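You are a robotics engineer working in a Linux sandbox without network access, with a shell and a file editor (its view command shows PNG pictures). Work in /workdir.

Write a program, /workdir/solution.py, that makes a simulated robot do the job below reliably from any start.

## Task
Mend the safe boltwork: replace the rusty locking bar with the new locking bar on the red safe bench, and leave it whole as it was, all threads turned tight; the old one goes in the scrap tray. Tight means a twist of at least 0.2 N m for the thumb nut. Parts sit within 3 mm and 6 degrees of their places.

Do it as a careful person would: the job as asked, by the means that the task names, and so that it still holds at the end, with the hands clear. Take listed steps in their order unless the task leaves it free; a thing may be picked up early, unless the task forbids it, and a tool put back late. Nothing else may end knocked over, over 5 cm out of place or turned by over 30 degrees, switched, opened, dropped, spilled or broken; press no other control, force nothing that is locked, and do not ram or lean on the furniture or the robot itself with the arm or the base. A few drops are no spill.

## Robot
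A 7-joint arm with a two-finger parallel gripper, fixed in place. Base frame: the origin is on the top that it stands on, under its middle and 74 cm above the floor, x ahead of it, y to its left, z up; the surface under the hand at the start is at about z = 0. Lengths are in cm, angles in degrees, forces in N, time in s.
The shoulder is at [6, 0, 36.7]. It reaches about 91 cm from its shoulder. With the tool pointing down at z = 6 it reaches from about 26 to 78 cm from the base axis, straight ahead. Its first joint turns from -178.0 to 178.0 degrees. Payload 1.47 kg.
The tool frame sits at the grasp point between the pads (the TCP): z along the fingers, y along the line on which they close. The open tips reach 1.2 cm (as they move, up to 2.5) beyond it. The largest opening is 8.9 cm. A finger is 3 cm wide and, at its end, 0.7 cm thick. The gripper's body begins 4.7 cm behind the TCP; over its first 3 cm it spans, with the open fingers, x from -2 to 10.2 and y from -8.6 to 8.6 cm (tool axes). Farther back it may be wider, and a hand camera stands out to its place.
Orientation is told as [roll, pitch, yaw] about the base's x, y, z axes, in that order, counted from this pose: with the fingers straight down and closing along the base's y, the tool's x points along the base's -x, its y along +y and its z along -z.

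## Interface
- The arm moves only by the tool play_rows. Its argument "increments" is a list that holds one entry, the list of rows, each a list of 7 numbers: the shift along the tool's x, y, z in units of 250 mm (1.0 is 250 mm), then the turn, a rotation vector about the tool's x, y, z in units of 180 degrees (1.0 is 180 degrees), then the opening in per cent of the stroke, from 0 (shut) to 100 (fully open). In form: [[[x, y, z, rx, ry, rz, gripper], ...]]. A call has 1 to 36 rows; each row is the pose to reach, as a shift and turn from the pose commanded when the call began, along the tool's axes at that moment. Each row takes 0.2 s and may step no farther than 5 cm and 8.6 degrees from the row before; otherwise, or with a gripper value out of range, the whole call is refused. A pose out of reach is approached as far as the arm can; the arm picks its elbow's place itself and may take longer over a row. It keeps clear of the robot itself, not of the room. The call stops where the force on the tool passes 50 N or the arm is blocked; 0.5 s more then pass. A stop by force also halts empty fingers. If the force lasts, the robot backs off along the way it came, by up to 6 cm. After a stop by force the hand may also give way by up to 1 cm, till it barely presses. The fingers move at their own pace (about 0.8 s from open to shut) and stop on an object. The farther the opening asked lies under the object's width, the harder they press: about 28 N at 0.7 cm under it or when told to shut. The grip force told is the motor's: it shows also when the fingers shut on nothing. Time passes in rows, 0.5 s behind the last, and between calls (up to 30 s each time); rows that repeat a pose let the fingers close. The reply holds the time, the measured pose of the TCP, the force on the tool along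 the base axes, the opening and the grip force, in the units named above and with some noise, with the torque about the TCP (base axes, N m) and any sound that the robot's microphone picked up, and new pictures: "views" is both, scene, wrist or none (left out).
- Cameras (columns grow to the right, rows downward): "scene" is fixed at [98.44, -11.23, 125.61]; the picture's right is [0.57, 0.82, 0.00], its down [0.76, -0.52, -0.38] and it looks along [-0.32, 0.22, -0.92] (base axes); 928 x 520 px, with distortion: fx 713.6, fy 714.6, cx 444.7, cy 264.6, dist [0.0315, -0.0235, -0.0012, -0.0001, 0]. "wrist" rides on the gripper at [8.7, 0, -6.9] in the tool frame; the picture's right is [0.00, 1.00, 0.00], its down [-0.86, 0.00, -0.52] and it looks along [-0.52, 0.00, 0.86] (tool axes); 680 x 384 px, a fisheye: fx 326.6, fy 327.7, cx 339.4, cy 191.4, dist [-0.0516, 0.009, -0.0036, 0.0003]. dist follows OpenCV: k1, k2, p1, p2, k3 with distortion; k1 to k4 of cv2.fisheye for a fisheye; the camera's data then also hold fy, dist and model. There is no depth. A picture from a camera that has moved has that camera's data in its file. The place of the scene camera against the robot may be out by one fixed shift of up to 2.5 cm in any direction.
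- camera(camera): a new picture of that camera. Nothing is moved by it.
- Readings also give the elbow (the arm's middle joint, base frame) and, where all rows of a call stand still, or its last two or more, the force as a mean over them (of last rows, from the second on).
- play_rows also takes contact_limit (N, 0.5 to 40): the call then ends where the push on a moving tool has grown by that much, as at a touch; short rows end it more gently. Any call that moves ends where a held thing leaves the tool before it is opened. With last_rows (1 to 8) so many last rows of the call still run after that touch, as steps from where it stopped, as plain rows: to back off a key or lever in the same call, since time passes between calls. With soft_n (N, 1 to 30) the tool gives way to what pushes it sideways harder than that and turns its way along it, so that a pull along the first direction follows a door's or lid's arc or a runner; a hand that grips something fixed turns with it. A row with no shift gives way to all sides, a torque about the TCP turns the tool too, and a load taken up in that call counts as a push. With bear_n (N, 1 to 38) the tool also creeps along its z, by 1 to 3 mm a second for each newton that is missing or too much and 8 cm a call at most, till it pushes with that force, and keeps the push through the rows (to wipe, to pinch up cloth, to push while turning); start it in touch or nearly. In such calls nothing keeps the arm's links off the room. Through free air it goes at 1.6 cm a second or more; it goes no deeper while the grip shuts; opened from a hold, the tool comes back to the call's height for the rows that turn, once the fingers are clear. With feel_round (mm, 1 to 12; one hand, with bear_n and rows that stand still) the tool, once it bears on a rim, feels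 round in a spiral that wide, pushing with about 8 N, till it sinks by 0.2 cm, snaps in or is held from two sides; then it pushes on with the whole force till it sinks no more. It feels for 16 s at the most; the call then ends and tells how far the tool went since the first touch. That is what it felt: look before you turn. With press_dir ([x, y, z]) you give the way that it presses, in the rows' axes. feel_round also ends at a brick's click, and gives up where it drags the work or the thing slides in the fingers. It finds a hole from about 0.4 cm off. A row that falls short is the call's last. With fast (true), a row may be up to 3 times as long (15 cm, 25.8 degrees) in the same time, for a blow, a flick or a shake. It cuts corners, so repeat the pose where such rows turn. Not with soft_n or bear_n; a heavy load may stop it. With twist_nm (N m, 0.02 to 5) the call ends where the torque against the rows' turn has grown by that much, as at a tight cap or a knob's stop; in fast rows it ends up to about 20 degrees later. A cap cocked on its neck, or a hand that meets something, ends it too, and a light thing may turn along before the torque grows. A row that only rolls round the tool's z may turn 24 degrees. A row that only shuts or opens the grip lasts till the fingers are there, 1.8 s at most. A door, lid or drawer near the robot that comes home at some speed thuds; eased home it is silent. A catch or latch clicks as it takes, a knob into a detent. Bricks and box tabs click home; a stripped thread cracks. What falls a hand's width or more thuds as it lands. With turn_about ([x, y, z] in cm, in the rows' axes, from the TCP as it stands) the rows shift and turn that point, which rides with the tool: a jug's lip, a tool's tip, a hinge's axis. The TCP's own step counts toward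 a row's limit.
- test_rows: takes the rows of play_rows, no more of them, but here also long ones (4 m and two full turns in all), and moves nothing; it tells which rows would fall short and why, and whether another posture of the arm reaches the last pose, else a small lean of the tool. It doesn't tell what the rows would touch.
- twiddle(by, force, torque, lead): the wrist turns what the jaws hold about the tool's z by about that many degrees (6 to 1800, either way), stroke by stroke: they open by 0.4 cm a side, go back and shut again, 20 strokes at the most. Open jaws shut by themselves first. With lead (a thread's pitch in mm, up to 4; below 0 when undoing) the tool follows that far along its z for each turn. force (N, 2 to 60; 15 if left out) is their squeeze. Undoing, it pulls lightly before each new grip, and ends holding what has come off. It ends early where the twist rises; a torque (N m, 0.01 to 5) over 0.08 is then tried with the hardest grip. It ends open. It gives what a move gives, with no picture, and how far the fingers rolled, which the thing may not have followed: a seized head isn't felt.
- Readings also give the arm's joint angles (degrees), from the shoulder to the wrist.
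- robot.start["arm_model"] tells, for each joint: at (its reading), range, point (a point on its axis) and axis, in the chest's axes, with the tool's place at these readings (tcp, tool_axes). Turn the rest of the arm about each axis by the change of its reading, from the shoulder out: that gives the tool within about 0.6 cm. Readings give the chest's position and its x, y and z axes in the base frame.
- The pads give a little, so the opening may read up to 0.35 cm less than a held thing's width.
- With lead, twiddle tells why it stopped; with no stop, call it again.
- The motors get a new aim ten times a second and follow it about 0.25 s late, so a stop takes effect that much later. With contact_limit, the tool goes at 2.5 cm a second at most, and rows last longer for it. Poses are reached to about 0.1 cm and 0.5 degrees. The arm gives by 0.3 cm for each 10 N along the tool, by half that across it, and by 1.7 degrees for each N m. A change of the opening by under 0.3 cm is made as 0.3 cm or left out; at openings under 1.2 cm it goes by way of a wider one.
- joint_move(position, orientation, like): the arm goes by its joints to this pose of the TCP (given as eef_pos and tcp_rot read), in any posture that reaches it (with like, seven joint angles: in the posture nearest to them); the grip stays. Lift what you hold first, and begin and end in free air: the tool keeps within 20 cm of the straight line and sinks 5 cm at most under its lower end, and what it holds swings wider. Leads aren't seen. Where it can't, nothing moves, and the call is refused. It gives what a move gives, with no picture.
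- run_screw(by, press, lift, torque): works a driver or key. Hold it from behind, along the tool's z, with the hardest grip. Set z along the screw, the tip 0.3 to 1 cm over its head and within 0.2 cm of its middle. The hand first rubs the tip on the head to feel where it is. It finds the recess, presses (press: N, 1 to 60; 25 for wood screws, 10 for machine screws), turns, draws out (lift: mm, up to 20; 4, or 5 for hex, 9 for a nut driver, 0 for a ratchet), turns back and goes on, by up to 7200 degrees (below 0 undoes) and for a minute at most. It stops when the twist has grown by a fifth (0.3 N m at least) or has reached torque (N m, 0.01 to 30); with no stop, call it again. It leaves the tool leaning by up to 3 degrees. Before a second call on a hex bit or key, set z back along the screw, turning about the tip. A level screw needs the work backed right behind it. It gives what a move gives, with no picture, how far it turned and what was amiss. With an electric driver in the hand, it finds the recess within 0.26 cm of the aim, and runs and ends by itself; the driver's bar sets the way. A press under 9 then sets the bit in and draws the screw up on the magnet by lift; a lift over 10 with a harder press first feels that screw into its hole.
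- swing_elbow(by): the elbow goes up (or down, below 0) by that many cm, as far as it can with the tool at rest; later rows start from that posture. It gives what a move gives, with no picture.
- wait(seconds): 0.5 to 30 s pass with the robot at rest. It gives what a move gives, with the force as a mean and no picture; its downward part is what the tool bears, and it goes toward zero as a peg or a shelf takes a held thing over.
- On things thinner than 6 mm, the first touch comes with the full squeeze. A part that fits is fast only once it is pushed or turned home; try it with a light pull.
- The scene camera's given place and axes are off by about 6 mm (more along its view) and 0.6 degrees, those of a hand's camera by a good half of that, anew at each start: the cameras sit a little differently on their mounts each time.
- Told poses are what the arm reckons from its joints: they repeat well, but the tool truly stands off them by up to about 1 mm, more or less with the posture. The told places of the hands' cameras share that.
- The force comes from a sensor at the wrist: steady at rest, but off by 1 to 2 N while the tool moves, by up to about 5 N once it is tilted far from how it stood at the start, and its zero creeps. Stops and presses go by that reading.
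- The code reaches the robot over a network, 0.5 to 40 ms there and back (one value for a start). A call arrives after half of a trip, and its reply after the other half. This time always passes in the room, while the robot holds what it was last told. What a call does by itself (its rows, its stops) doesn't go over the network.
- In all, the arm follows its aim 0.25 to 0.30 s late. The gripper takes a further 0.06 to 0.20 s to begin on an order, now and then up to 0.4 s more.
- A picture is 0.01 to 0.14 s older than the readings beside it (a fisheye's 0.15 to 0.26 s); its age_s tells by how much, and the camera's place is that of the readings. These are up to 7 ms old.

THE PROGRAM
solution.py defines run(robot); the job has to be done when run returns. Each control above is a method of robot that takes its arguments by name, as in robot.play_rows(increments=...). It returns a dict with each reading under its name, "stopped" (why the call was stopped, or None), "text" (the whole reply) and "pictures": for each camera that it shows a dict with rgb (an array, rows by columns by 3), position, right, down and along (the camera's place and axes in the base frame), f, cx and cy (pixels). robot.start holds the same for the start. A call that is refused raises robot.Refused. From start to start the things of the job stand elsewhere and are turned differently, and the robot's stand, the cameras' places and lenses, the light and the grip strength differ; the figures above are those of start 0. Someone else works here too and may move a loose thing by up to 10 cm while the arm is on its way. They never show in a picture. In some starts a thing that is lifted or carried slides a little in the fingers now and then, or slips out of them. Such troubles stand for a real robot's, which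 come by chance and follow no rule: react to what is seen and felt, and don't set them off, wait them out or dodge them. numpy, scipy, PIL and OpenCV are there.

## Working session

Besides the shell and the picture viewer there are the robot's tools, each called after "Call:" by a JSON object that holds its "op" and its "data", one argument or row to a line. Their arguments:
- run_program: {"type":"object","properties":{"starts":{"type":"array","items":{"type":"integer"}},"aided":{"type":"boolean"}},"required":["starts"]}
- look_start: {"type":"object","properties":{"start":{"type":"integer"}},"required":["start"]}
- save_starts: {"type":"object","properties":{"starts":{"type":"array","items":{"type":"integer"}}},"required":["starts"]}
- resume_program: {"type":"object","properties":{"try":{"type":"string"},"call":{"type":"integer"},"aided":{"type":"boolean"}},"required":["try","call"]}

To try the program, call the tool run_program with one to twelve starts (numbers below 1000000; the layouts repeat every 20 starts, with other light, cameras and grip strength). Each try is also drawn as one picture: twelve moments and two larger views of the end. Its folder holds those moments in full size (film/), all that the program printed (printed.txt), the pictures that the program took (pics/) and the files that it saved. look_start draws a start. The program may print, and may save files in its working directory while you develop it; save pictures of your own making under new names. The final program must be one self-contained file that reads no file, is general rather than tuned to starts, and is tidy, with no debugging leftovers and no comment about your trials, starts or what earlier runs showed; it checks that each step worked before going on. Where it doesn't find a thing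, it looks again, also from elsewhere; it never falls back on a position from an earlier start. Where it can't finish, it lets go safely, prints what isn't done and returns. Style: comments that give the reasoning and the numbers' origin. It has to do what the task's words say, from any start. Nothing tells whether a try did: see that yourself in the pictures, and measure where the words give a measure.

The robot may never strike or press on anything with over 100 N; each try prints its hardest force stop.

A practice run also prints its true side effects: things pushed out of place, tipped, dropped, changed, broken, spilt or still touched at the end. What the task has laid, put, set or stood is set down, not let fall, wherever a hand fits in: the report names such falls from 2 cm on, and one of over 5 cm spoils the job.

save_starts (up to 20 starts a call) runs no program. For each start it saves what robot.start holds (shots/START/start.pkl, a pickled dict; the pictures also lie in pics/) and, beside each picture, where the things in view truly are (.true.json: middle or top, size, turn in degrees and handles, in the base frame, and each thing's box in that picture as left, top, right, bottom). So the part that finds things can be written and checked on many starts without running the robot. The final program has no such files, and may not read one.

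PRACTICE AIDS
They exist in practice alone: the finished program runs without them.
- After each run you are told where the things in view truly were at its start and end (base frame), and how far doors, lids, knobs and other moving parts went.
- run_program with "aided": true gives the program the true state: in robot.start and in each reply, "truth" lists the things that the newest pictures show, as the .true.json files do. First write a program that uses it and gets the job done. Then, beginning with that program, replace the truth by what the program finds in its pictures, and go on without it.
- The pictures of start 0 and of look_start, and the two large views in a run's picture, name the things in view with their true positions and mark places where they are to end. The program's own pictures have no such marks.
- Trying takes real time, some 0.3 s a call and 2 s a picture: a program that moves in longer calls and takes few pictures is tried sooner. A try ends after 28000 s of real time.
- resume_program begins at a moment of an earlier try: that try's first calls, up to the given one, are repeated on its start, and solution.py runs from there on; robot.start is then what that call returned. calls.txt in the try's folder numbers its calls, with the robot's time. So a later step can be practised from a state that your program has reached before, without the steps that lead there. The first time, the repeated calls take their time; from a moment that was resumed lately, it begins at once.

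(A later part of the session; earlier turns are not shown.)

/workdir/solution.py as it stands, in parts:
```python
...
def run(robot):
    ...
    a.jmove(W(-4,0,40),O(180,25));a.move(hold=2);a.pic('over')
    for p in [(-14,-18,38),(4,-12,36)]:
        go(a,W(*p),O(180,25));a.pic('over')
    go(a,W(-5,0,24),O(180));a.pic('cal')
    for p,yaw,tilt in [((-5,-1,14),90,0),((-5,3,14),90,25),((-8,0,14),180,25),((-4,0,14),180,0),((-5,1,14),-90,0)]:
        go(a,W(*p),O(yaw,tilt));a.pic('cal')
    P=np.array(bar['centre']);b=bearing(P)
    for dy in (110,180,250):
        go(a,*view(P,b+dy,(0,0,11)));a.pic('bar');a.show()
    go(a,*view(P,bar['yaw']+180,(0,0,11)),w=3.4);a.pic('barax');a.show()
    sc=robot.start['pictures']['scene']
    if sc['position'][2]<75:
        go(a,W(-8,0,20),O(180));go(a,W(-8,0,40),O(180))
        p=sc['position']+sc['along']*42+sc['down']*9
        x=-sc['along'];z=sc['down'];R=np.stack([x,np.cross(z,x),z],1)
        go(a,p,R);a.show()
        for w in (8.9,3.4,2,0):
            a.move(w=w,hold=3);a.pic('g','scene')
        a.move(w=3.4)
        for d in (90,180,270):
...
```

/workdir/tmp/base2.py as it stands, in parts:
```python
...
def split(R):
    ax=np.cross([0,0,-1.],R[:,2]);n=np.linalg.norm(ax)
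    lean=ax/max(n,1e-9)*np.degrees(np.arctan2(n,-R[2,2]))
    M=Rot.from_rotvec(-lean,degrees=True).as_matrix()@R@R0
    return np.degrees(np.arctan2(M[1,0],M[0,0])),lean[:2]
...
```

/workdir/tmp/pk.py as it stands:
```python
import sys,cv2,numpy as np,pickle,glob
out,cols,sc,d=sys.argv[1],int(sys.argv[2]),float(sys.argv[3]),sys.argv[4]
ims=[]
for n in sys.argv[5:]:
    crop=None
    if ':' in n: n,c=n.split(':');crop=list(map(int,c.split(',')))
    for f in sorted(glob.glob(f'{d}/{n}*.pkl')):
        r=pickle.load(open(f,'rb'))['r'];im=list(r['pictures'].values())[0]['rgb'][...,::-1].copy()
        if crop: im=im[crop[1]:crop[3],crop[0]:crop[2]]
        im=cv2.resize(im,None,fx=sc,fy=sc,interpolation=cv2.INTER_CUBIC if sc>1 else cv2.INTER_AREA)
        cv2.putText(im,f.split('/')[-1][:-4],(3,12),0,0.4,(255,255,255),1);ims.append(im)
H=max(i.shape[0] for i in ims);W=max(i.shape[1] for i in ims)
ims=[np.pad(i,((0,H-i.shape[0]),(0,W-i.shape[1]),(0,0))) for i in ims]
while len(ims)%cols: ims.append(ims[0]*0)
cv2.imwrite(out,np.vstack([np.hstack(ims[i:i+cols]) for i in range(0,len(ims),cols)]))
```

Call:
{"op": "run_program", "data": {
  "starts": [0,1,2,3,4,5,6,7,8,9],
  "aided": true
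}}

```text
start 0: the program ran to its end; ended at 39 s after 29 calls; force stops 0; side effects: none; picture: runs/005_start0/film.png
truly, at the start (base frame, cm): locking bar middle [62.4, 12.9, 6.9], turned 45.0 degrees; locking bar middle [65.5, 4.4, 1.7], turned 65.0 degrees; locking bar middle [55.3, 20.0, 6.9], turned 45.0 degrees; bolt carrier middle [53.9, 11.5, 7.6], turned 45.0 degrees; guide strap middle [61.1, 18.7, 7.6], turned 45.0 degrees; thumb nut middle [62.9, 16.9, 8.8], turned 45.0 degrees; thumb nut middle [59.3, 20.5, 8.8], turned 45.0 degrees; rusty locking bar middle [58.8, 16.4, 6.9], turned 45.0 degrees; scrap tray top [65.9, 28.6, 0.4], turned -106.0 degrees; leaflet middle [32.9, 32.2, 13.3], turned 38.0 degrees; scrap tray middle [65.9, 28.6, 1.2], turned -106.0 degrees
truly, at the end (base frame, cm): locking bar middle [62.4, 12.9, 6.9], turned 45.0 degrees; locking bar middle [65.5, 4.4, 1.7], turned 65.0 degrees; locking bar middle [55.3, 20.0, 6.9], turned 45.0 degrees; bolt carrier middle [53.9, 11.5, 7.6], turned 45.0 degrees; guide strap middle [61.1, 18.7, 7.6], turned 45.0 degrees; thumb nut middle [62.9, 16.9, 8.8], turned 45.0 degrees; thumb nut middle [59.3, 20.5, 8.8], turned 45.0 degrees; rusty locking bar middle [58.8, 16.4, 6.9], turned 45.0 degrees; scrap tray top [65.9, 28.6, 0.4], turned -106.0 degrees; motor block middle [84.8, 7.1, 1.1], turned 31.0 degrees; scrap tray middle [65.9, 28.6, 1.2], turned -106.0 degrees; leaflet middle [32.9, 32.2, 13.3], turned 38.0 degrees
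 t 32.2 [65.49, 4.4, 13.52] err [-0.01  0.    0.02] [-0.  -0.2 -0.1] F [-0.1, -0.1, 0.0] T [0.01, -0.02, -0.01] w 8.88 0.0 J [ 4 38  1 97 -1 45 70]  ['mean force: [0.0, 0.02, 0.0]']
 t 35.0 [65.5, 4.37, 13.46] err [ 0.   -0.03 -0.04] [0.  0.  0.1] F [0.0, 0.1, 0.0] T [-0.01, 0.0, 0.01] w 8.88 0.1 J [ -9  39  16  96 -13  46   8]  ['mean force: [-0.1, 0.03, 0.01]']
 t 37.8 [65.52, 4.35, 13.56] err [ 0.02 -0.05  0.06] [ 0.   0.  -0.1] F [-0.1, 0.1, 0.0] T [-0.02, -0.02, 0.0] w 8.88 0.1 J [-19  42  28  95 -25  49 -55]  ['mean force: [-0.02, 0.18, -0.1]']
 t 39.1 [65.53, 4.4, 13.48] err [ 0.03  0.   -0.02] [ 0.   0.1 -0. ] F [0.2, 0.0, -0.1] T [0.0, 0.01, -0.01] w 3.4 0.0 J [-18  42  26  96 -23  48 -47]  ['mean force: [0.07, 0.12, -0.04]']

start 1: the program ran to its end; ended at 76 s after 49 calls; force stops 0; side effects: none; picture: runs/005_start1/film.png
truly, at the start (base frame, cm): locking bar middle [35.0, 53.2, 6.9], turned 90.0 degrees; locking bar middle [41.3, 67.4, 1.7], turned 48.0 degrees; locking bar middle [25.0, 53.2, 6.9], turned 90.0 degrees; bolt carrier middle [30.0, 46.3, 7.6], turned 90.0 degrees; guide strap middle [30.0, 56.4, 7.6], turned 90.0 degrees; thumb nut middle [32.5, 56.4, 8.8], turned 90.0 degrees; thumb nut middle [27.5, 56.4, 8.8], turned 90.0 degrees; rusty locking bar middle [30.0, 53.2, 6.9], turned 90.0 degrees; scrap tray top [22.6, 67.1, 0.4], turned 38.0 degrees; leaflet middle [-0.1, 45.8, 13.3], turned 93.0 degrees
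truly, at the end (base frame, cm): locking bar middle [35.0, 53.2, 6.9], turned 90.0 degrees; locking bar middle [41.3, 67.4, 1.7], turned 48.0 degrees; locking bar middle [25.0, 53.2, 6.9], turned 90.0 degrees; bolt carrier middle [30.0, 46.3, 7.6], turned 90.0 degrees; guide strap middle [30.0, 56.4, 7.6], turned 90.0 degrees; thumb nut middle [32.5, 56.4, 8.8], turned 90.0 degrees
 t 31.4 [40.35, 65.57, 13.55] err [0.02 0.01 0.05] [ 0.1 -0.1  0.1] F [-0.2, 0.2, 0.0] T [-0.02, -0.02, -0.01] w 8.88 0.0 J [67 62 -9 56 10 52 66]  ['mean force: [-0.12, 0.31, 0.09]']
 t 34.2 [40.33, 65.59, 13.51] err [-0.    0.03  0.01] [-0.  -0.2 -0.1] F [-0.2, 0.3, -0.1] T [-0.03, -0.02, -0.01] w 8.88 0.0 J [61 62  4 56 -4 52  2]  ['mean force: [-0.17, 0.26, -0.11]']
 t 37.0 [40.32, 65.58, 13.5] err [-0.01  0.02  0.  ] [-0.  -0.1 -0. ] F [-0.1, 0.3, -0.1] T [-0.02, -0.01, -0.01] w 8.88 0.0 J [ 54  63  16  56 -17  53 -63]  ['mean force: [-0.13, 0.4, -0.05]']
 t 40.2 [40.32, 65.6, 13.54] err [-0.01  0.04  0.04] [ 0.  -0.  -0.1] F [-0.2, 0.3, 0.0] T [-0.03, -0.04, -0.01] w 3.35 0.1 J [61 62  2 56 -2 52 15]  ['mean force: [-0.07, 0.37, 0.08]']
 t 50.6 [48.14, 24.73, 39.91] err [-0.06  0.04 -0.02] [ 0.1 -0.1  0.2] F [1.1, -1.0, -0.4] T [0.09, 0.11, -0.05] w 3.35 0.0 J [ 50   5  -3 105 -38  81 112]  ['mean force: [1.28, -1.1, -0.43]']

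start 2: the program ran to its end; ended at 46 s after 30 calls; force stops 0; side effects: none; picture: runs/005_start2/film.png
truly, at the start (base frame, cm): locking bar middle [53.2, -35.0, 6.9], turned 0.0 degrees; locking bar middle [52.4, -44.9, 1.7], turned 168.0 degrees; locking bar middle [53.2, -25.0, 6.9], turned 0.0 degrees; bolt carrier middle [46.2, -30.0, 7.6], turned 0.0 degrees; guide strap middle [56.4, -30.0, 7.6], turned 0.0 degrees; thumb nut middle [56.4, -32.5, 8.8], turned 0.0 degrees; thumb nut middle [56.4, -27.5, 8.8], turned 0.0 degrees; rusty locking bar middle [53.2, -30.0, 6.9], turned 0.0 degrees; scrap tray top [67.8, -21.7, 0.4], turned 122.0 degrees; leaflet middle [64.9, 2.5, 13.3], turned 8.0 degrees
truly, at the end (base frame, cm): locking bar middle [53.2, -35.0, 6.9], turned 0.0 degrees; locking bar middle [52.4, -44.9, 1.7], turned 168.0 degrees; locking bar middle [53.2, -25.0, 6.9], turned 0.0 degrees; bolt carrier middle [46.2, -30.0, 7.6], turned 0.0 degrees; guide strap middle [56.4, -30.0, 7.6], turned 0.0 degrees; thumb nut middle [56.4, -32.5, 8.8], turned 0.0 degrees; thumb nut middle [56.4, -27.5, 8.8], turned 0.0 degrees; rusty locking bar middle [53.2, -30.0, 6.9], turned 0.0 degrees; scrap tray top [67.8, -21.7, 0.4], turned 122.0 degrees; motor block middle [65.0, -55.0, 1.1], turned -14.0 degrees; scrap tray middle [67.8, -21.7, 1.2], turned 122.0 degrees
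 t 32.7 [52.38, -44.87, 13.51] err [-0.02  0.03  0.01] [ 0.3 -0.1 -0. ] F [0.2, -0.2, 0.2] T [0.02, 0.02, 0.0] w 8.88 0.1 J [-35  48 -12  80  12  54  64]  ['mean force: [0.02, 0.1, -0.02]']
 t 35.5 [52.41, -44.92, 13.46] err [ 0.01 -0.02 -0.04] [-0.1 -0.1  0.1] F [0.0, -0.2, 0.1] T [0.03, 0.0, 0.0] w 8.88 0.0 J [-44  47   0  80   0  52   0]  ['mean force: [-0.08, -0.08, 0.03]']
 t 38.3 [52.42, -44.88, 13.48] err [ 0.02  0.02 -0.02] [-0.2 -0.1  0.1] F [0.0, 0.1, 0.1] T [-0.01, 0.0, -0.01] w 8.88 0.1 J [-55  48  15  80 -14  53 -62]  ['mean force: [0.0, 0.0, 0.15]']
 t 45.5 [52.37, -44.89, 13.52] err [-0.03  0.01  0.02] [-0.1 -0.1 -0. ] F [-0.2, -0.1, 0.0] T [0.02, -0.02, 0.0] w 3.36 0.0 J [-25  51 -27  80  25  56 134]  ['mean force: [-0.14, -0.14, -0.02]']

start 3: the program ran to its end; ended at 42 s after 29 calls; force stops 0; side effects: none; picture: runs/005_start3/film.png
truly, at the start (base frame, cm): locking bar middle [30.0, 48.2, 6.9], turned 90.0 degrees; locking bar middle [40.5, 55.3, 1.7], turned 31.0 degrees; locking bar middle [20.0, 48.2, 6.9], turned 90.0 degrees; bolt carrier middle [25.0, 41.3, 7.6], turned 90.0 degrees; guide strap middle [25.0, 51.4, 7.6], turned 90.0 degrees; thumb nut middle [27.5, 51.4, 8.8], turned 90.0 degrees; thumb nut middle [22.5, 51.4, 8.8], turned 90.0 degrees; rusty locking bar middle [25.0, 48.2, 6.9], turned 90.0 degrees; scrap tray top [16.3, 60.7, 0.4], turned -91.0 degrees; scrap tray middle [16.3, 60.7, 1.2], turned -91.0 degrees
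truly, at the end (base frame, cm): locking bar middle [30.0, 48.2, 6.9], turned 90.0 degrees; locking bar middle [40.5, 55.3, 1.7], turned 31.0 degrees; locking bar middle [20.0, 48.2, 6.9], turned 90.0 degrees; bolt carrier middle [25.0, 41.3, 7.6], turned 90.0 degrees; guide strap middle [25.0, 51.4, 7.6], turned 90.0 degrees; thumb nut middle [27.5, 51.4, 8.8], turned 90.0 degrees; thumb nut middle [22.5, 51.4, 8.8], turned 90.0 degrees; rusty locking bar middle [25.0, 48.2, 6.9], turned 90.0 degrees; scrap tray top [16.3, 60.7, 0.4], turned -91.0 degrees; motor block middle [50.0, 60.0, 1.1], turned 76.0 degrees; scrap tray middle [16.3, 60.7, 1.2], turned -91.0 degrees
 t 32.3 [40.51, 55.32, 13.46] err [ 0.01  0.02 -0.04] [0.1 0.2 0.1] F [-0.1, -0.1, 0.1] T [0.01, -0.01, 0.0] w 8.87 0.0 J [ 50  49  12  78 -10  54  76]  ['mean force: [0.01, 0.12, 0.11]']
 t 35.1 [40.53, 55.3, 13.5] err [0.03 0.   0.  ] [ 0.   0.  -0.1] F [0.1, -0.1, 0.1] T [0.02, 0.02, 0.01] w 8.87 0.0 J [ 41  52  25  77 -24  56  12]  ['mean force: [0.08, -0.11, 0.16]']
 t 37.9 [40.49, 55.3, 13.46] err [-0.01  0.   -0.04] [ 0.1 -0.1 -0. ] F [-0.1, 0.2, 0.0] T [-0.02, -0.01, 0.0] w 8.87 0.1 J [ 34  55  36  77 -34  59 -52]  ['mean force: [-0.01, 0.15, 0.01]']
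 t 41.5 [40.51, 55.35, 13.49] err [ 0.01  0.05 -0.01] [-0.1  0.1 -0.1] F [0.2, 0.0, 0.2] T [0.0, 0.03, 0.0] w 3.4 0.1 J [ 44  50  20  77 -19  56  37]  ['mean force: [0.24, 0.05, 0.05]']

start 4: the program ran to its end; ended at 41 s after 29 calls; force stops 0; side effects: none; picture: runs/005_start4/film.png
truly, at the start (base frame, cm): locking bar middle [55.3, 20.0, 6.9], turned 45.0 degrees; locking bar middle [71.2, 22.1, 1.7], turned 100.0 degrees; locking bar middle [48.2, 27.0, 6.9], turned 45.0 degrees; bolt carrier middle [46.8, 18.6, 7.6], turned 45.0 degrees; guide strap middle [54.0, 25.8, 7.6], turned 45.0 degrees; thumb nut middle [55.8, 24.0, 8.8], turned 45.0 degrees; thumb nut middle [52.2, 27.5, 8.8], turned 45.0 degrees; rusty locking bar middle [51.8, 23.5, 6.9], turned 45.0 degrees; scrap tray top [54.6, 37.8, 0.4], turned -121.0 degrees
truly, at the end (base frame, cm): locking bar middle [55.3, 20.0, 6.9], turned 45.0 degrees; locking bar middle [71.2, 22.1, 1.7], turned 100.0 degrees; locking bar middle [48.2, 27.0, 6.9], turned 45.0 degrees; bolt carrier middle [46.8, 18.6, 7.6], turned 45.0 degrees; guide strap middle [54.0, 25.8, 7.6], turned 45.0 degrees; thumb nut middle [55.8, 24.0, 8.8], turned 45.0 degrees; thumb nut middle [52.2, 27.5, 8.8], turned 45.0 degrees; rusty locking bar middle [51.8, 23.5, 6.9], turned 45.0 degrees; scrap tray top [54.6, 37.8, 0.4], turned -121.0 degrees; motor block middle [77.8, 14.2, 1.1], turned 31.0 degrees; scrap tray middle [54.6, 37.8, 1.2], turned -121.0 degrees
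 t 33.4 [71.21, 22.16, 13.5] err [0.01 0.06 0.  ] [0.1 0.2 0.2] F [0.5, 0.1, 0.1] T [-0.01, 0.07, 0.0] w 8.88 0.1 J [ 11  59  14  61 -14  62  76]  ['mean force: [0.32, 0.08, 0.11]']
 t 36.2 [71.19, 22.15, 13.5] err [-0.01  0.05  0.  ] [-0.2 -0.1  0.1] F [-0.1, 0.1, 0.0] T [0.0, -0.01, 0.0] w 8.88 0.1 J [  4  61  26  60 -26  64  11]  ['mean force: [-0.04, 0.24, 0.12]']
 t 39.1 [71.22, 22.11, 13.48] err [ 0.02  0.01 -0.02] [ 0.   0.  -0.1] F [-0.1, 0.0, 0.1] T [0.0, -0.01, -0.01] w 8.88 0.1 J [  0  63  36  60 -35  66 -55]  ['mean force: [-0.01, -0.03, 0.1]']
 t 40.5 [71.18, 22.09, 13.49] err [-0.02 -0.01 -0.01] [-0.1 -0.   0.2] F [0.1, 0.2, -0.2] T [-0.05, 0.01, -0.01] w 3.4 0.1 J [ -1  64  37  60 -36  67 -66]  ['mean force: [0.04, 0.21, -0.12]']

start 5: the program ran to its end; ended at 40 s after 29 calls; force stops 0; side effects: none; picture: runs/005_start5/film.png
truly, at the start (base frame, cm): locking bar middle [48.2, -19.9, 6.9], turned -45.0 degrees; locking bar middle [53.2, -35.8, 2.0], turned 51.0 degrees; locking bar middle [55.3, -12.9, 6.9], turned -45.0 degrees; bolt carrier middle [46.8, -11.5, 7.6], turned -45.0 degrees; guide strap middle [54.0, -18.7, 7.6], turned -45.0 degrees; thumb nut middle [52.3, -20.4, 8.8], turned -45.0 degrees; thumb nut middle [55.8, -16.9, 8.8], turned -45.0 degrees; rusty locking bar middle [51.8, -16.4, 6.9], turned -45.0 degrees; scrap tray top [68.3, -19.2, 0.4], turned -151.0 degrees; leaflet middle [79.2, 8.5, 13.3], turned -48.0 degrees
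truly, at the end (base frame, cm): locking bar middle [48.2, -19.9, 6.9], turned -45.0 degrees; locking bar middle [53.2, -35.8, 2.0], turned 51.0 degrees; locking bar middle [55.3, -12.9, 6.9], turned -45.0 degrees; bolt carrier middle [46.8, -11.5, 7.6], turned -45.0 degrees; guide strap middle [54.0, -18.7, 7.6], turned -45.0 degrees; thumb nut middle [52.3, -20.4, 8.8], turned -45.0 degrees; thumb nut middle [55.8, -16.9, 8.8], turned -45.0 degrees; rusty locking bar middle [51.8, -16.4, 6.9], turned -45.0 degrees; scrap tray top [68.3, -19.2, 0.4], turned -151.0 degrees; motor block middle [42.4, -42.4, 1.1], turned -59.0 degrees; scrap tray middle [68.3, -19.2, 1.2], turned -151.0 degrees
 t 32.8 [53.2, -35.76, 13.49] err [ 0.    0.04 -0.01] [ 0.2 -0.2  0.2] F [-0.1, -0.1, -0.1] T [0.01, -0.01, 0.0] w 8.87 0.1 J [-16  40 -25  97  22  48  56]  ['mean force: [0.0, -0.11, -0.04]']
 t 35.5 [53.22, -35.84, 13.51] err [ 0.02 -0.04  0.01] [-0.2  0.1  0.1] F [-0.2, -0.3, -0.1] T [0.04, -0.03, 0.0] w 8.87 0.1 J [-27  38 -12  97  10  46  -6]  ['mean force: [-0.16, -0.15, -0.01]']
 t 38.3 [53.2, -35.82, 13.5] err [ 0.   -0.02  0.  ] [-0.1  0.1  0.1] F [0.0, 0.0, 0.0] T [-0.01, 0.0, 0.0] w 8.87 0.1 J [-39  37   2  98  -2  45 -69]  ['mean force: [-0.02, -0.02, -0.06]']
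 t 39.9 [53.23, -35.79, 13.51] err [0.03 0.01 0.01] [-0.1  0.1 -0.1] F [0.1, -0.1, -0.1] T [0.0, 0.01, 0.0] w 3.39 0.0 J [-42  37   5  98  -5  45 -85]  ['mean force: [0.07, -0.07, -0.01]']

start 6: the program ran to its end; ended at 45 s after 30 calls; force stops 0; side effects: none; picture: runs/005_start6/film.png
truly, at the start (base frame, cm): locking bar middle [30.0, 48.2, 6.9], turned 90.0 degrees; locking bar middle [36.3, 41.1, 1.7], turned -80.0 degrees; locking bar middle [20.0, 48.2, 6.9], turned 90.0 degrees; bolt carrier middle [25.0, 41.3, 7.6], turned 90.0 degrees; guide strap middle [25.0, 51.4, 7.6], turned 90.0 degrees; thumb nut middle [27.5, 51.4, 8.8], turned 90.0 degrees; thumb nut middle [22.5, 51.4, 8.8], turned 90.0 degrees; rusty locking bar middle [25.0, 48.2, 6.9], turned 90.0 degrees; scrap tray top [18.2, 66.4, 0.4], turned 156.0 degrees; leaflet middle [-8.1, 50.8, 13.3], turned 91.0 degrees
truly, at the end (base frame, cm): locking bar middle [30.0, 48.2, 6.9], turned 90.0 degrees; locking bar middle [36.3, 41.1, 1.7], turned -80.0 degrees; locking bar middle [20.0, 48.2, 6.9], turned 90.0 degrees; bolt carrier middle [25.0, 41.3, 7.6], turned 90.0 degrees; guide strap middle [25.0, 51.4, 7.6], turned 90.0 degrees; thumb nut middle [27.5, 51.4, 8.8], turned 90.0 degrees; thumb nut middle [22.5, 51.4, 8.8], turned 90.0 degrees; rusty locking bar middle [25.0, 48.2, 6.9], turned 90.0 degrees; scrap tray top [18.2, 66.4, 0.4], turned 156.0 degrees; motor block middle [50.0, 60.0, 1.1], turned 76.0 degrees; scrap tray middle [18.2, 66.4, 1.2], turned 156.0 degrees; leaflet middle [-8.1, 50.8, 13.3], turned 91.0 degrees
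 t 31.9 [36.28, 41.07, 13.48] err [-0.02 -0.03 -0.02] [-0.1  0.1  0.2] F [0.1, 0.2, -0.3] T [-0.03, 0.01, 0.01] w 8.88 0.1 J [ 38  26  16 119 -11  37  78]  ['mean force: [0.19, 0.21, -0.12]']
 t 34.8 [36.29, 41.08, 13.53] err [-0.01 -0.02  0.03] [-0.3  0.1 -0. ] F [0.0, -0.1, 0.0] T [0.01, 0.0, 0.01] w 8.88 0.0 J [ 24  28  30 118 -22  39  16]  ['mean force: [-0.07, -0.05, 0.11]']
 t 37.6 [36.32, 41.11, 13.48] err [ 0.02  0.01 -0.02] [ 0.1 -0.1 -0.1] F [0.2, -0.2, 0.0] T [0.03, 0.02, 0.0] w 8.88 0.1 J [ 13  33  42 118 -33  42 -47]  ['mean force: [0.28, -0.26, 0.09]']
 t 44.5 [36.33, 41.09, 13.48] err [ 0.03 -0.01 -0.02] [0.1 0.2 0.1] F [-0.3, 0.1, 0.2] T [-0.03, -0.04, 0.01] w 3.37 0.1 J [ 50  25   4 119  -2  36 135]  ['mean force: [-0.25, 0.06, 0.15]']

start 7: the program ran to its end; ended at 41 s after 29 calls; force stops 0; side effects: none; picture: runs/005_start7/film.png
truly, at the start (base frame, cm): locking bar middle [48.2, -30.0, 6.9], turned 0.0 degrees; locking bar middle [71.5, -35.5, 1.7], turned -13.0 degrees; locking bar middle [48.2, -20.0, 6.9], turned 0.0 degrees; bolt carrier middle [41.2, -25.0, 7.6], turned 0.0 degrees; guide strap middle [51.4, -25.0, 7.6], turned 0.0 degrees; thumb nut middle [51.4, -27.5, 8.8], turned 0.0 degrees; thumb nut middle [51.4, -22.5, 8.8], turned 0.0 degrees; rusty locking bar middle [48.2, -25.0, 6.9], turned 0.0 degrees; scrap tray top [64.9, -19.4, 0.4], turned 20.0 degrees; leaflet middle [60.5, 0.6, 13.3], turned -1.0 degrees; scrap tray middle [64.9, -19.4, 1.2], turned 20.0 degrees
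truly, at the end (base frame, cm): locking bar middle [48.2, -30.0, 6.9], turned 0.0 degrees; locking bar middle [71.5, -35.5, 1.7], turned -13.0 degrees; bolt carrier middle [41.2, -25.0, 7.6], turned 0.0 degrees; guide strap middle [51.4, -25.0, 7.6], turned 0.0 degrees; thumb nut middle [51.4, -27.5, 8.8], turned 0.0 degrees; rusty locking bar middle [48.2, -25.0, 6.9], turned 0.0 degrees; scrap tray top [64.9, -19.4, 0.4], turned 20.0 degrees; scrap tray middle [64.9, -19.4, 1.2], turned 20.0 degrees; motor block middle [60.0, -50.0, 1.1], turned -14.0 degrees; leaflet middle [60.5, 0.6, 13.3], turned -1.0 degrees
 t 33.3 [70.07, -34.71, 13.52] err [ 0.03 -0.    0.02] [-0.   0.2 -0.1] F [0.1, 0.0, -0.4] T [0.01, 0.01, -0.01] w 8.87 0.1 J [-35  62  12  57 -12  54  75]  ['mean force: [0.07, -0.11, -0.46]']
 t 36.1 [70.06, -34.71, 13.49] err [ 0.02 -0.   -0.01] [ 0.  -0.1  0.1] F [0.2, -0.1, 0.0] T [0.04, 0.01, 0.0] w 8.87 0.1 J [-41  63  24  57 -26  56  11]  ['mean force: [0.14, -0.04, -0.25]']
 t 38.8 [70.07, -34.73, 13.52] err [ 0.03 -0.02  0.02] [ 0.1  0.2 -0. ] F [-0.1, -0.2, -0.5] T [0.04, -0.03, 0.0] w 8.87 0.0 J [-45  66  33  56 -34  59 -56]  ['mean force: [-0.17, 0.0, -0.5]']
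 t 41.2 [70.03, -34.72, 13.52] err [-0.01 -0.01  0.02] [-0.1 -0.3 -0.2] F [0.1, -0.1, -0.3] T [0.02, 0.01, 0.0] w 3.36 0.1 J [-42  63  26  58 -28  56  -4]  ['mean force: [0.02, -0.12, -0.4]']

start 8: the program ran to its end; ended at 41 s after 29 calls; force stops 0; side effects: none; picture: runs/005_start8/film.png
truly, at the start (base frame, cm): locking bar middle [34.1, 41.2, 6.9], turned 45.0 degrees; locking bar middle [46.6, 42.7, 1.7], turned 71.0 degrees; locking bar middle [27.0, 48.2, 6.9], turned 45.0 degrees; bolt carrier middle [25.6, 39.8, 7.6], turned 45.0 degrees; guide strap middle [32.8, 47.0, 7.6], turned 45.0 degrees; thumb nut middle [34.6, 45.2, 8.8], turned 45.0 degrees; thumb nut middle [31.0, 48.7, 8.8], turned 45.0 degrees; rusty locking bar middle [30.5, 44.7, 6.9], turned 45.0 degrees; scrap tray top [38.1, 60.3, 0.4], turned -101.0 degrees; motor block middle [56.6, 35.4, 1.1], turned 31.0 degrees
truly, at the end (base frame, cm): locking bar middle [34.1, 41.2, 6.9], turned 45.0 degrees; locking bar middle [46.6, 42.7, 1.7], turned 71.0 degrees; locking bar middle [27.0, 48.2, 6.9], turned 45.0 degrees; bolt carrier middle [25.6, 39.8, 7.6], turned 45.0 degrees; guide strap middle [32.8, 47.0, 7.6], turned 45.0 degrees; thumb nut middle [34.6, 45.2, 8.8], turned 45.0 degrees; thumb nut middle [31.0, 48.7, 8.8], turned 45.0 degrees; rusty locking bar middle [30.5, 44.7, 6.9], turned 45.0 degrees; scrap tray top [38.1, 60.3, 0.4], turned -101.0 degrees; motor block middle [56.6, 35.4, 1.1], turned 31.0 degrees; scrap tray middle [38.1, 60.3, 1.2], turned -101.0 degrees
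 t 33.0 [46.59, 42.69, 13.47] err [-0.01 -0.01 -0.03] [0.2 0.1 0.3] F [0.0, 0.2, 0.2] T [-0.04, 0.0, 0.0] w 8.88 0.1 J [ 58  38 -13  98  11  45  62]  ['mean force: [0.07, 0.1, 0.22]']
 t 35.8 [46.58, 42.77, 13.51] err [-0.02  0.07  0.01] [ 0.  -0.1  0.1] F [0.0, 0.0, 0.1] T [0.0, 0.0, 0.0] w 8.88 0.0 J [46 37  1 99 -1 45  1]  ['mean force: [-0.04, 0.11, 0.05]']
 t 38.5 [46.63, 42.74, 13.47] err [ 0.03  0.04 -0.03] [-0.3 -0.1  0.2] F [0.4, 0.0, 0.3] T [-0.01, 0.05, 0.0] w 8.88 0.1 J [ 35  38  14  98 -12  46 -62]  ['mean force: [0.14, -0.01, 0.14]']
 t 40.7 [46.59, 42.77, 13.48] err [-0.01  0.07 -0.02] [-0.1  0.   0. ] F [-0.1, -0.2, 0.1] T [0.03, -0.01, 0.01] w 3.43 0.0 J [ 42  37   5  98  -5  45 -21]  ['mean force: [0.02, -0.14, 0.11]']

start 9: the program ran to its end; ended at 38 s after 28 calls; force stops 0; side effects: none; picture: runs/005_start9/film.png
truly, at the start (base frame, cm): locking bar middle [53.2, 15.0, 6.9], turned 0.0 degrees; locking bar middle [51.8, 33.9, 1.7], turned 151.0 degrees; locking bar middle [53.2, 25.0, 6.9], turned 0.0 degrees; bolt carrier middle [46.3, 20.0, 7.6], turned 0.0 degrees; guide strap middle [56.4, 20.0, 7.6], turned 0.0 degrees; thumb nut middle [56.4, 17.5, 8.8], turned 0.0 degrees; thumb nut middle [56.4, 22.5, 8.8], turned 0.0 degrees; rusty locking bar middle [53.2, 20.0, 6.9], turned 0.0 degrees; scrap tray top [72.7, 23.4, 0.4], turned -160.0 degrees; leaflet middle [46.7, 52.4, 13.3], turned 3.0 degrees
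truly, at the end (base frame, cm): locking bar middle [53.2, 15.0, 6.9], turned 0.0 degrees; locking bar middle [51.8, 33.9, 1.7], turned 151.0 degrees; locking bar middle [53.2, 25.0, 6.9], turned 0.0 degrees; bolt carrier middle [46.3, 20.0, 7.6], turned 0.0 degrees; guide strap middle [56.4, 20.0, 7.6], turned 0.0 degrees; thumb nut middle [56.4, 17.5, 8.8], turned 0.0 degrees; thumb nut middle [56.4, 22.5, 8.8], turned 0.0 degrees; rusty locking bar middle [53.2, 20.0, 6.9], turned 0.0 degrees; scrap tray top [72.7, 23.4, 0.4], turned -160.0 degrees; leaflet middle [46.7, 52.4, 13.3], turned 3.0 degrees; scrap tray middle [72.7, 23.4, 1.2], turned -160.0 degrees; motor block middle [65.0, -5.0, 1.1], turned -14.0 degrees
 t 30.6 [51.82, 33.87, 13.47] err [ 0.02 -0.03 -0.03] [0.2 0.1 0.1] F [0.0, -0.3, 0.1] T [0.05, 0.01, 0.0] w 8.88 0.0 J [ 37  34  -1 104   1  42  69]  ['mean force: [0.08, -0.09, 0.01]']
 t 33.4 [51.82, 33.87, 13.51] err [ 0.02 -0.03  0.01] [-0.1  0.   0.1] F [0.2, -0.2, -0.1] T [0.02, 0.03, 0.0] w 8.88 0.1 J [ 25  34  13 104 -10  43   7]  ['mean force: [0.14, -0.26, -0.15]']
 t 36.2 [51.83, 33.88, 13.47] err [ 0.03 -0.02 -0.03] [ 0.  -0.1 -0.1] F [0.0, -0.2, 0.0] T [0.02, 0.02, 0.01] w 8.88 0.0 J [ 14  37  26 103 -22  45 -56]  ['mean force: [0.1, -0.07, 0.05]']
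 t 38.4 [51.83, 33.87, 13.51] err [ 0.03 -0.03  0.01] [ 0.1  0.  -0.1] F [-0.1, -0.1, -0.1] T [0.01, -0.01, 0.0] w 3.4 0.0 J [  6  39  34 103 -29  47 -96]  ['mean force: [0.08, -0.13, -0.04]']
```

```bash
cd /workdir; sed -i "s/;a.show()//; s/if sc\['position'\]\[2\]<75:/if False:/" solution.py; python3 tmp/pk.py tmp/m.png 4 1 runs/005_start1 '*_g:220,0,680,520'
```

```text
(no output)
```

Call:
{"op": "run_program", "data": {
  "starts": [10,12,15,16,17,18],
  "aided": true
}}

```text
start 10: the program ran to its end; ended at 42 s after 29 calls; force stops 0; side effects: none; picture: runs/006_start10/film.png
truly, at the start (base frame, cm): locking bar middle [58.8, 16.4, 6.9], turned 45.0 degrees; locking bar middle [74.2, 29.2, 2.2], turned 180.0 degrees; locking bar middle [51.8, 23.5, 6.9], turned 45.0 degrees; bolt carrier middle [50.4, 15.0, 7.6], turned 45.0 degrees; guide strap middle [57.5, 22.2, 7.6], turned 45.0 degrees; thumb nut middle [59.3, 20.5, 8.8], turned 45.0 degrees; thumb nut middle [55.8, 24.0, 8.8], turned 45.0 degrees; rusty locking bar middle [55.3, 20.0, 6.9], turned 45.0 degrees; scrap tray top [59.8, 37.0, 0.4], turned 108.0 degrees
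truly, at the end (base frame, cm): locking bar middle [58.8, 16.4, 6.9], turned 45.0 degrees; locking bar middle [74.2, 29.2, 2.2], turned 180.0 degrees; locking bar middle [51.8, 23.5, 6.9], turned 45.0 degrees; bolt carrier middle [50.4, 15.0, 7.6], turned 45.0 degrees; guide strap middle [57.5, 22.2, 7.6], turned 45.0 degrees; thumb nut middle [59.3, 20.5, 8.8], turned 45.0 degrees; rusty locking bar middle [55.3, 20.0, 6.9], turned 45.0 degrees; scrap tray top [59.8, 37.0, 0.4], turned 108.0 degrees; scrap tray middle [59.8, 37.0, 1.2], turned 108.0 degrees; motor block middle [81.3, 10.6, 1.1], turned 31.0 degrees; leaflet middle [34.3, 48.0, 13.3], turned 41.0 degrees

start 12: the program ran to its end; ended at 41 s after 29 calls; force stops 0; side effects: none; picture: runs/006_start12/film.png
truly, at the start (base frame, cm): locking bar middle [25.0, 53.2, 6.9], turned 90.0 degrees; locking bar middle [34.3, 76.7, 1.7], turned 76.0 degrees; locking bar middle [15.0, 53.2, 6.9], turned 90.0 degrees; bolt carrier middle [20.0, 46.3, 7.6], turned 90.0 degrees; guide strap middle [20.0, 56.4, 7.6], turned 90.0 degrees; thumb nut middle [22.5, 56.4, 8.8], turned 90.0 degrees; thumb nut middle [17.5, 56.4, 8.8], turned 90.0 degrees; rusty locking bar middle [20.0, 53.2, 6.9], turned 90.0 degrees; scrap tray top [9.4, 69.2, 0.4], turned -21.0 degrees
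truly, at the end (base frame, cm): locking bar middle [25.0, 53.2, 6.9], turned 90.0 degrees; locking bar middle [34.3, 76.7, 1.7], turned 76.0 degrees; locking bar middle [15.0, 53.2, 6.9], turned 90.0 degrees; bolt carrier middle [20.0, 46.3, 7.6], turned 90.0 degrees; guide strap middle [20.0, 56.4, 7.6], turned 90.0 degrees; thumb nut middle [17.5, 56.4, 8.8], turned 90.0 degrees; rusty locking bar middle [20.0, 53.2, 6.9], turned 90.0 degrees; scrap tray top [9.4, 69.2, 0.4], turned -21.0 degrees; motor block middle [45.0, 65.0, 1.1], turned 76.0 degrees; scrap tray middle [9.4, 69.2, 1.2], turned -21.0 degrees

start 15: the program ran to its end; ended at 40 s after 29 calls; force stops 0; side effects: none; picture: runs/006_start15/film.png
truly, at the start (base frame, cm): locking bar middle [30.0, 53.2, 6.9], turned 90.0 degrees; locking bar middle [32.9, 64.9, 1.7], turned 24.0 degrees; locking bar middle [20.0, 53.2, 6.9], turned 90.0 degrees; bolt carrier middle [25.0, 46.3, 7.6], turned 90.0 degrees; guide strap middle [25.0, 56.4, 7.6], turned 90.0 degrees; thumb nut middle [27.5, 56.4, 8.8], turned 90.0 degrees; thumb nut middle [22.5, 56.4, 8.8], turned 90.0 degrees; rusty locking bar middle [25.0, 53.2, 6.9], turned 90.0 degrees; scrap tray top [17.2, 69.0, 0.4], turned 119.0 degrees; leaflet middle [-2.8, 47.0, 13.3], turned 89.0 degrees; scrap tray middle [17.2, 69.0, 1.2], turned 119.0 degrees
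truly, at the end (base frame, cm): locking bar middle [30.0, 53.2, 6.9], turned 90.0 degrees; locking bar middle [32.9, 64.9, 1.7], turned 24.0 degrees; locking bar middle [20.0, 53.2, 6.9], turned 90.0 degrees; bolt carrier middle [25.0, 46.3, 7.6], turned 90.0 degrees; guide strap middle [25.0, 56.4, 7.6], turned 90.0 degrees; thumb nut middle [27.5, 56.4, 8.8], turned 90.0 degrees; thumb nut middle [22.5, 56.4, 8.8], turned 90.0 degrees; rusty locking bar middle [25.0, 53.2, 6.9], turned 90.0 degrees; scrap tray top [17.2, 69.0, 0.4], turned 119.0 degrees; scrap tray middle [17.2, 69.0, 1.2], turned 119.0 degrees; motor block middle [50.0, 65.0, 1.1], turned 76.0 degrees; leaflet middle [-2.8, 47.0, 13.3], turned 89.0 degrees

start 16: the program ran to its end; ended at 44 s after 30 calls; force stops 0; side effects: none; picture: runs/006_start16/film.png
truly, at the start (base frame, cm): locking bar middle [62.4, 12.9, 6.9], turned 45.0 degrees; locking bar middle [80.0, 21.3, 1.9], turned -94.0 degrees; locking bar middle [55.3, 20.0, 6.9], turned 45.0 degrees; bolt carrier middle [53.9, 11.5, 7.6], turned 45.0 degrees; guide strap middle [61.1, 18.7, 7.6], turned 45.0 degrees; thumb nut middle [62.9, 16.9, 8.8], turned 45.0 degrees; thumb nut middle [59.3, 20.5, 8.8], turned 45.0 degrees; rusty locking bar middle [58.8, 16.4, 6.9], turned 45.0 degrees; scrap tray top [63.7, 29.7, 0.4], turned 73.0 degrees; leaflet middle [35.2, 39.2, 13.3], turned 51.0 degrees
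truly, at the end (base frame, cm): locking bar middle [62.4, 12.9, 6.9], turned 45.0 degrees; locking bar middle [80.0, 21.3, 1.9], turned -94.0 degrees; locking bar middle [55.3, 20.0, 6.9], turned 45.0 degrees; bolt carrier middle [53.9, 11.5, 7.6], turned 45.0 degrees; guide strap middle [61.1, 18.7, 7.6], turned 45.0 degrees; thumb nut middle [62.9, 16.9, 8.8], turned 45.0 degrees; thumb nut middle [59.3, 20.5, 8.8], turned 45.0 degrees; rusty locking bar middle [58.8, 16.4, 6.9], turned 45.0 degrees; scrap tray top [63.7, 29.7, 0.4], turned 73.0 degrees; motor block middle [84.8, 7.1, 1.1], turned 31.0 degrees; scrap tray middle [63.7, 29.7, 1.2], turned 73.0 degrees

start 17: the program ran to its end; ended at 40 s after 29 calls; force stops 0; side effects: none; picture: runs/006_start17/film.png
truly, at the start (base frame, cm): locking bar middle [27.0, -41.1, 6.9], turned -45.0 degrees; locking bar middle [40.8, -52.0, 1.5], turned -82.0 degrees; locking bar middle [34.1, -34.1, 6.9], turned -45.0 degrees; bolt carrier middle [25.6, -32.7, 7.6], turned -45.0 degrees; guide strap middle [32.8, -39.9, 7.6], turned -45.0 degrees; thumb nut middle [31.1, -41.6, 8.8], turned -45.0 degrees; thumb nut middle [34.6, -38.1, 8.8], turned -45.0 degrees; rusty locking bar middle [30.6, -37.6, 6.9], turned -45.0 degrees; scrap tray top [47.9, -42.2, 0.4], turned 107.0 degrees; motor block middle [21.2, -63.6, 1.1], turned -59.0 degrees
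truly, at the end (base frame, cm): locking bar middle [27.0, -41.1, 6.9], turned -45.0 degrees; locking bar middle [40.8, -52.0, 1.5], turned -82.0 degrees; locking bar middle [34.1, -34.1, 6.9], turned -45.0 degrees; bolt carrier middle [25.6, -32.7, 7.6], turned -45.0 degrees; guide strap middle [32.8, -39.9, 7.6], turned -45.0 degrees; thumb nut middle [31.1, -41.6, 8.8], turned -45.0 degrees; thumb nut middle [34.6, -38.1, 8.8], turned -45.0 degrees; rusty locking bar middle [30.6, -37.6, 6.9], turned -45.0 degrees; scrap tray top [47.9, -42.2, 0.4], turned 107.0 degrees; scrap tray middle [47.9, -42.2, 1.2], turned 107.0 degrees; motor block middle [21.2, -63.6, 1.1], turned -59.0 degrees; leaflet middle [50.1, -12.7, 13.3], turned -46.0 degrees

start 18: the program ran to its end; ended at 41 s after 29 calls; force stops 0; side effects: none; picture: runs/006_start18/film.png
truly, at the start (base frame, cm): locking bar middle [12.9, -62.4, 6.9], turned -45.0 degrees; locking bar middle [5.0, -67.2, 1.7], turned 59.0 degrees; locking bar middle [20.0, -55.3, 6.9], turned -45.0 degrees; bolt carrier middle [11.5, -53.9, 7.6], turned -45.0 degrees; guide strap middle [18.7, -61.1, 7.6], turned -45.0 degrees; thumb nut middle [16.9, -62.9, 8.8], turned -45.0 degrees; thumb nut middle [20.4, -59.3, 8.8], turned -45.0 degrees; rusty locking bar middle [16.4, -58.8, 6.9], turned -45.0 degrees; scrap tray top [16.7, -78.8, 0.4], turned 141.0 degrees; leaflet middle [42.3, -41.8, 13.3], turned -58.0 degrees
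truly, at the end (base frame, cm): locking bar middle [12.9, -62.4, 6.9], turned -45.0 degrees; locking bar middle [5.0, -67.2, 1.7], turned 59.0 degrees; locking bar middle [20.0, -55.3, 6.9], turned -45.0 degrees; bolt carrier middle [11.5, -53.9, 7.6], turned -45.0 degrees; guide strap middle [18.7, -61.1, 7.6], turned -45.0 degrees; thumb nut middle [16.9, -62.9, 8.8], turned -45.0 degrees; thumb nut middle [20.4, -59.3, 8.8], turned -45.0 degrees; rusty locking bar middle [16.4, -58.8, 6.9], turned -45.0 degrees; scrap tray top [16.7, -78.8, 0.4], turned 141.0 degrees; scrap tray middle [16.7, -78.8, 1.2], turned 141.0 degrees; motor block middle [7.1, -84.9, 1.1], turned -59.0 degrees; leaflet middle [42.3, -41.8, 13.3], turned -58.0 degrees
```

View /workdir/tmp/m.png

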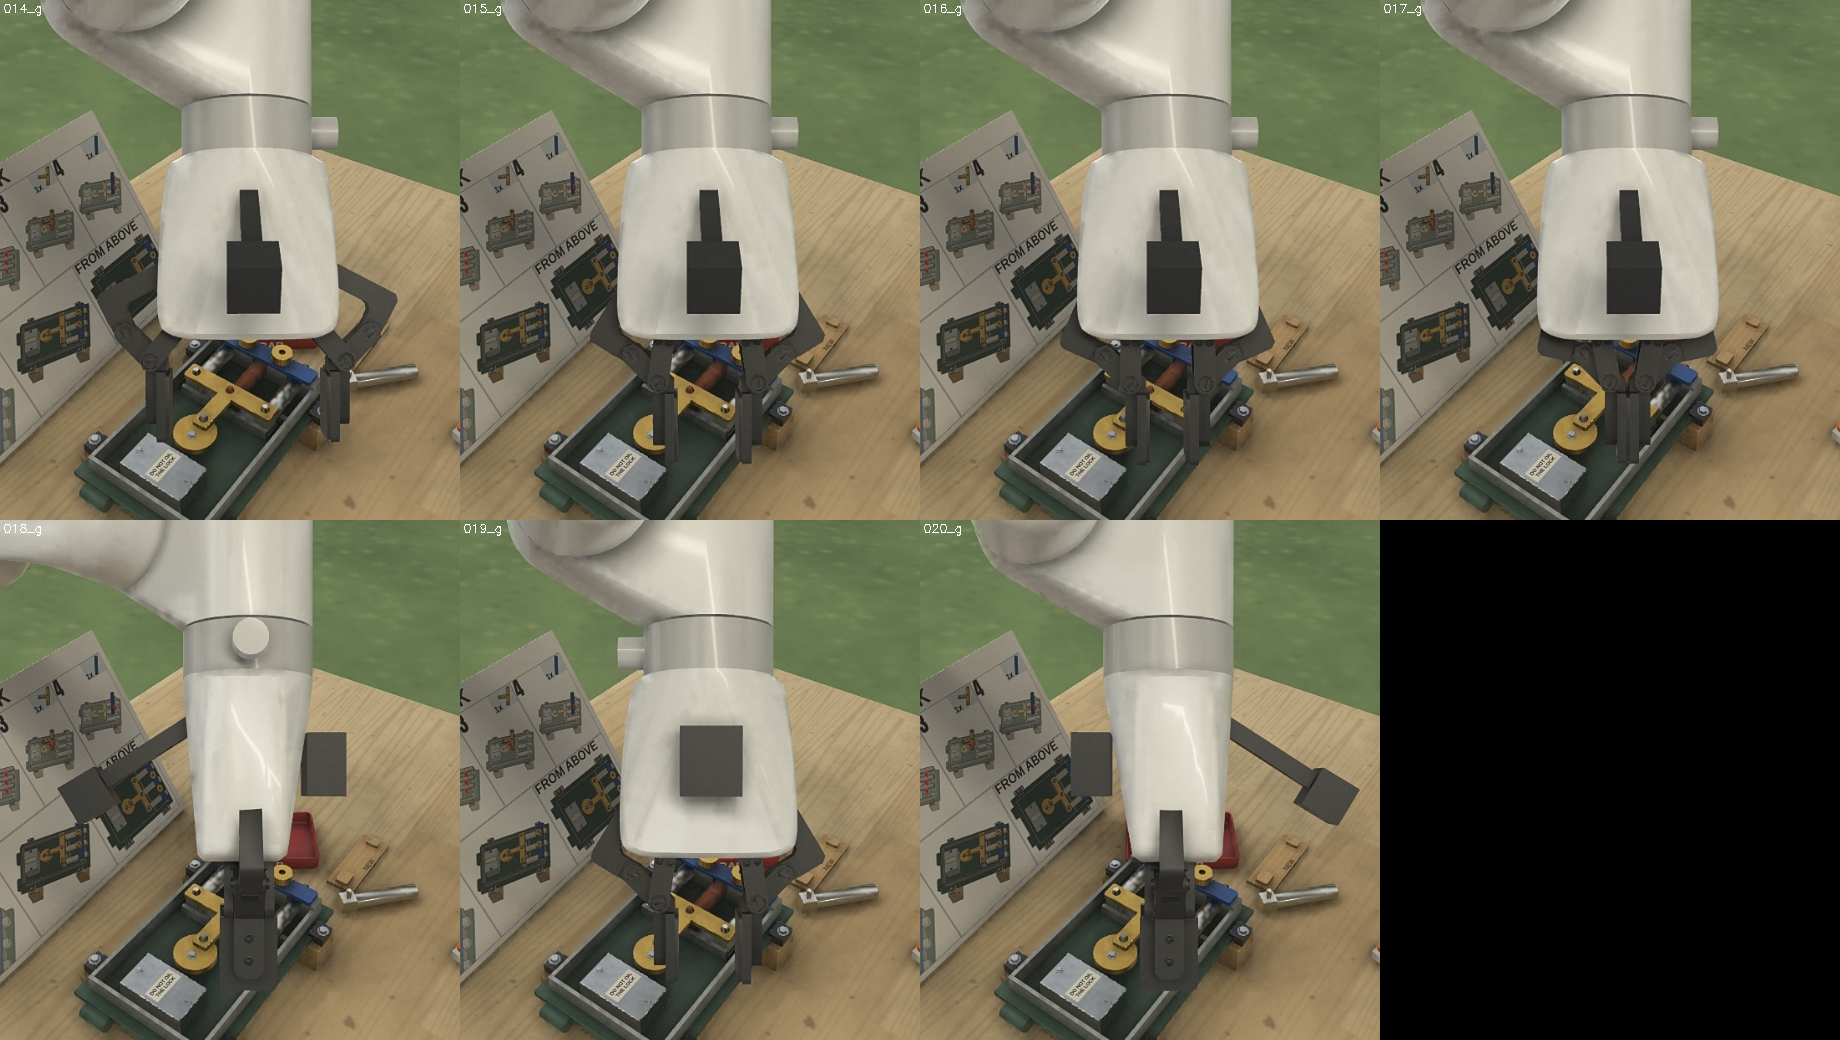

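```bash
cd /workdir; cat > tmp/data.py <<'E'
import glob,pickle,numpy as np,cv2
RUNS={int(d.split('start')[1]):d for d in glob.glob('/workdir/runs/00[56]_start*')}
def load(d,pat):
    d=RUNS.get(d,d);out=[]
    for f in sorted(glob.glob(f'{d}/{pat}.pkl')):
        x=pickle.load(open(f,'rb'));p=dict(list(x['r']['pictures'].values())[0]);p['truth']=x['r'].get('truth');p['last']=x['last'];p['name']=f;out.append(p)
    return out
def truth(i):
    T=[]
    for p in load(i,'*'): T+=[t for t in p['truth'] if 'centre' in t]
    g=lambda n,f=lambda t:True:([t for t in T if t['name']==n and f(t)]+[None])[0]
    return dict(strap=g('guide strap'),bar=g('locking bar',lambda t:t['centre'][2]<5),tray=g('scrap tray'),leaflet=g('leaflet'))
def mont(ims,cols,out='/workdir/tmp/m.png',sc=1):
    ims=[cv2.resize(np.ascontiguousarray(i if i.ndim==3 else np.dstack([i]*3)).astype(np.uint8),None,fx=sc,fy=sc,interpolation=cv2.INTER_CUBIC if sc>1 else cv2.INTER_AREA) for i in ims]
    H=max(i.shape[0] for i in ims);W=max(i.shape[1] for i in ims)
    ims=[np.pad(i,((0,H-i.shape[0]),(0,W-i.shape[1]),(0,0))) for i in ims]
    while len(ims)%cols: ims.append(ims[0]*0)
    cv2.imwrite(out,np.vstack([np.hstack(ims[i:i+cols]) for i in range(0,len(ims),cols)])[...,::-1])
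E
cd tmp; python3 -c "
from data import *
ims=[]
for i in (6,9,10,16,17,18):
    ims+=[p['rgb'][70:290,215:465] for p in load(i,'*_bar*')[0:4] ]
mont([im for k,im in enumerate(ims) if k%4!=1],6,sc=1.2)
"
```

```text
(no output)
```

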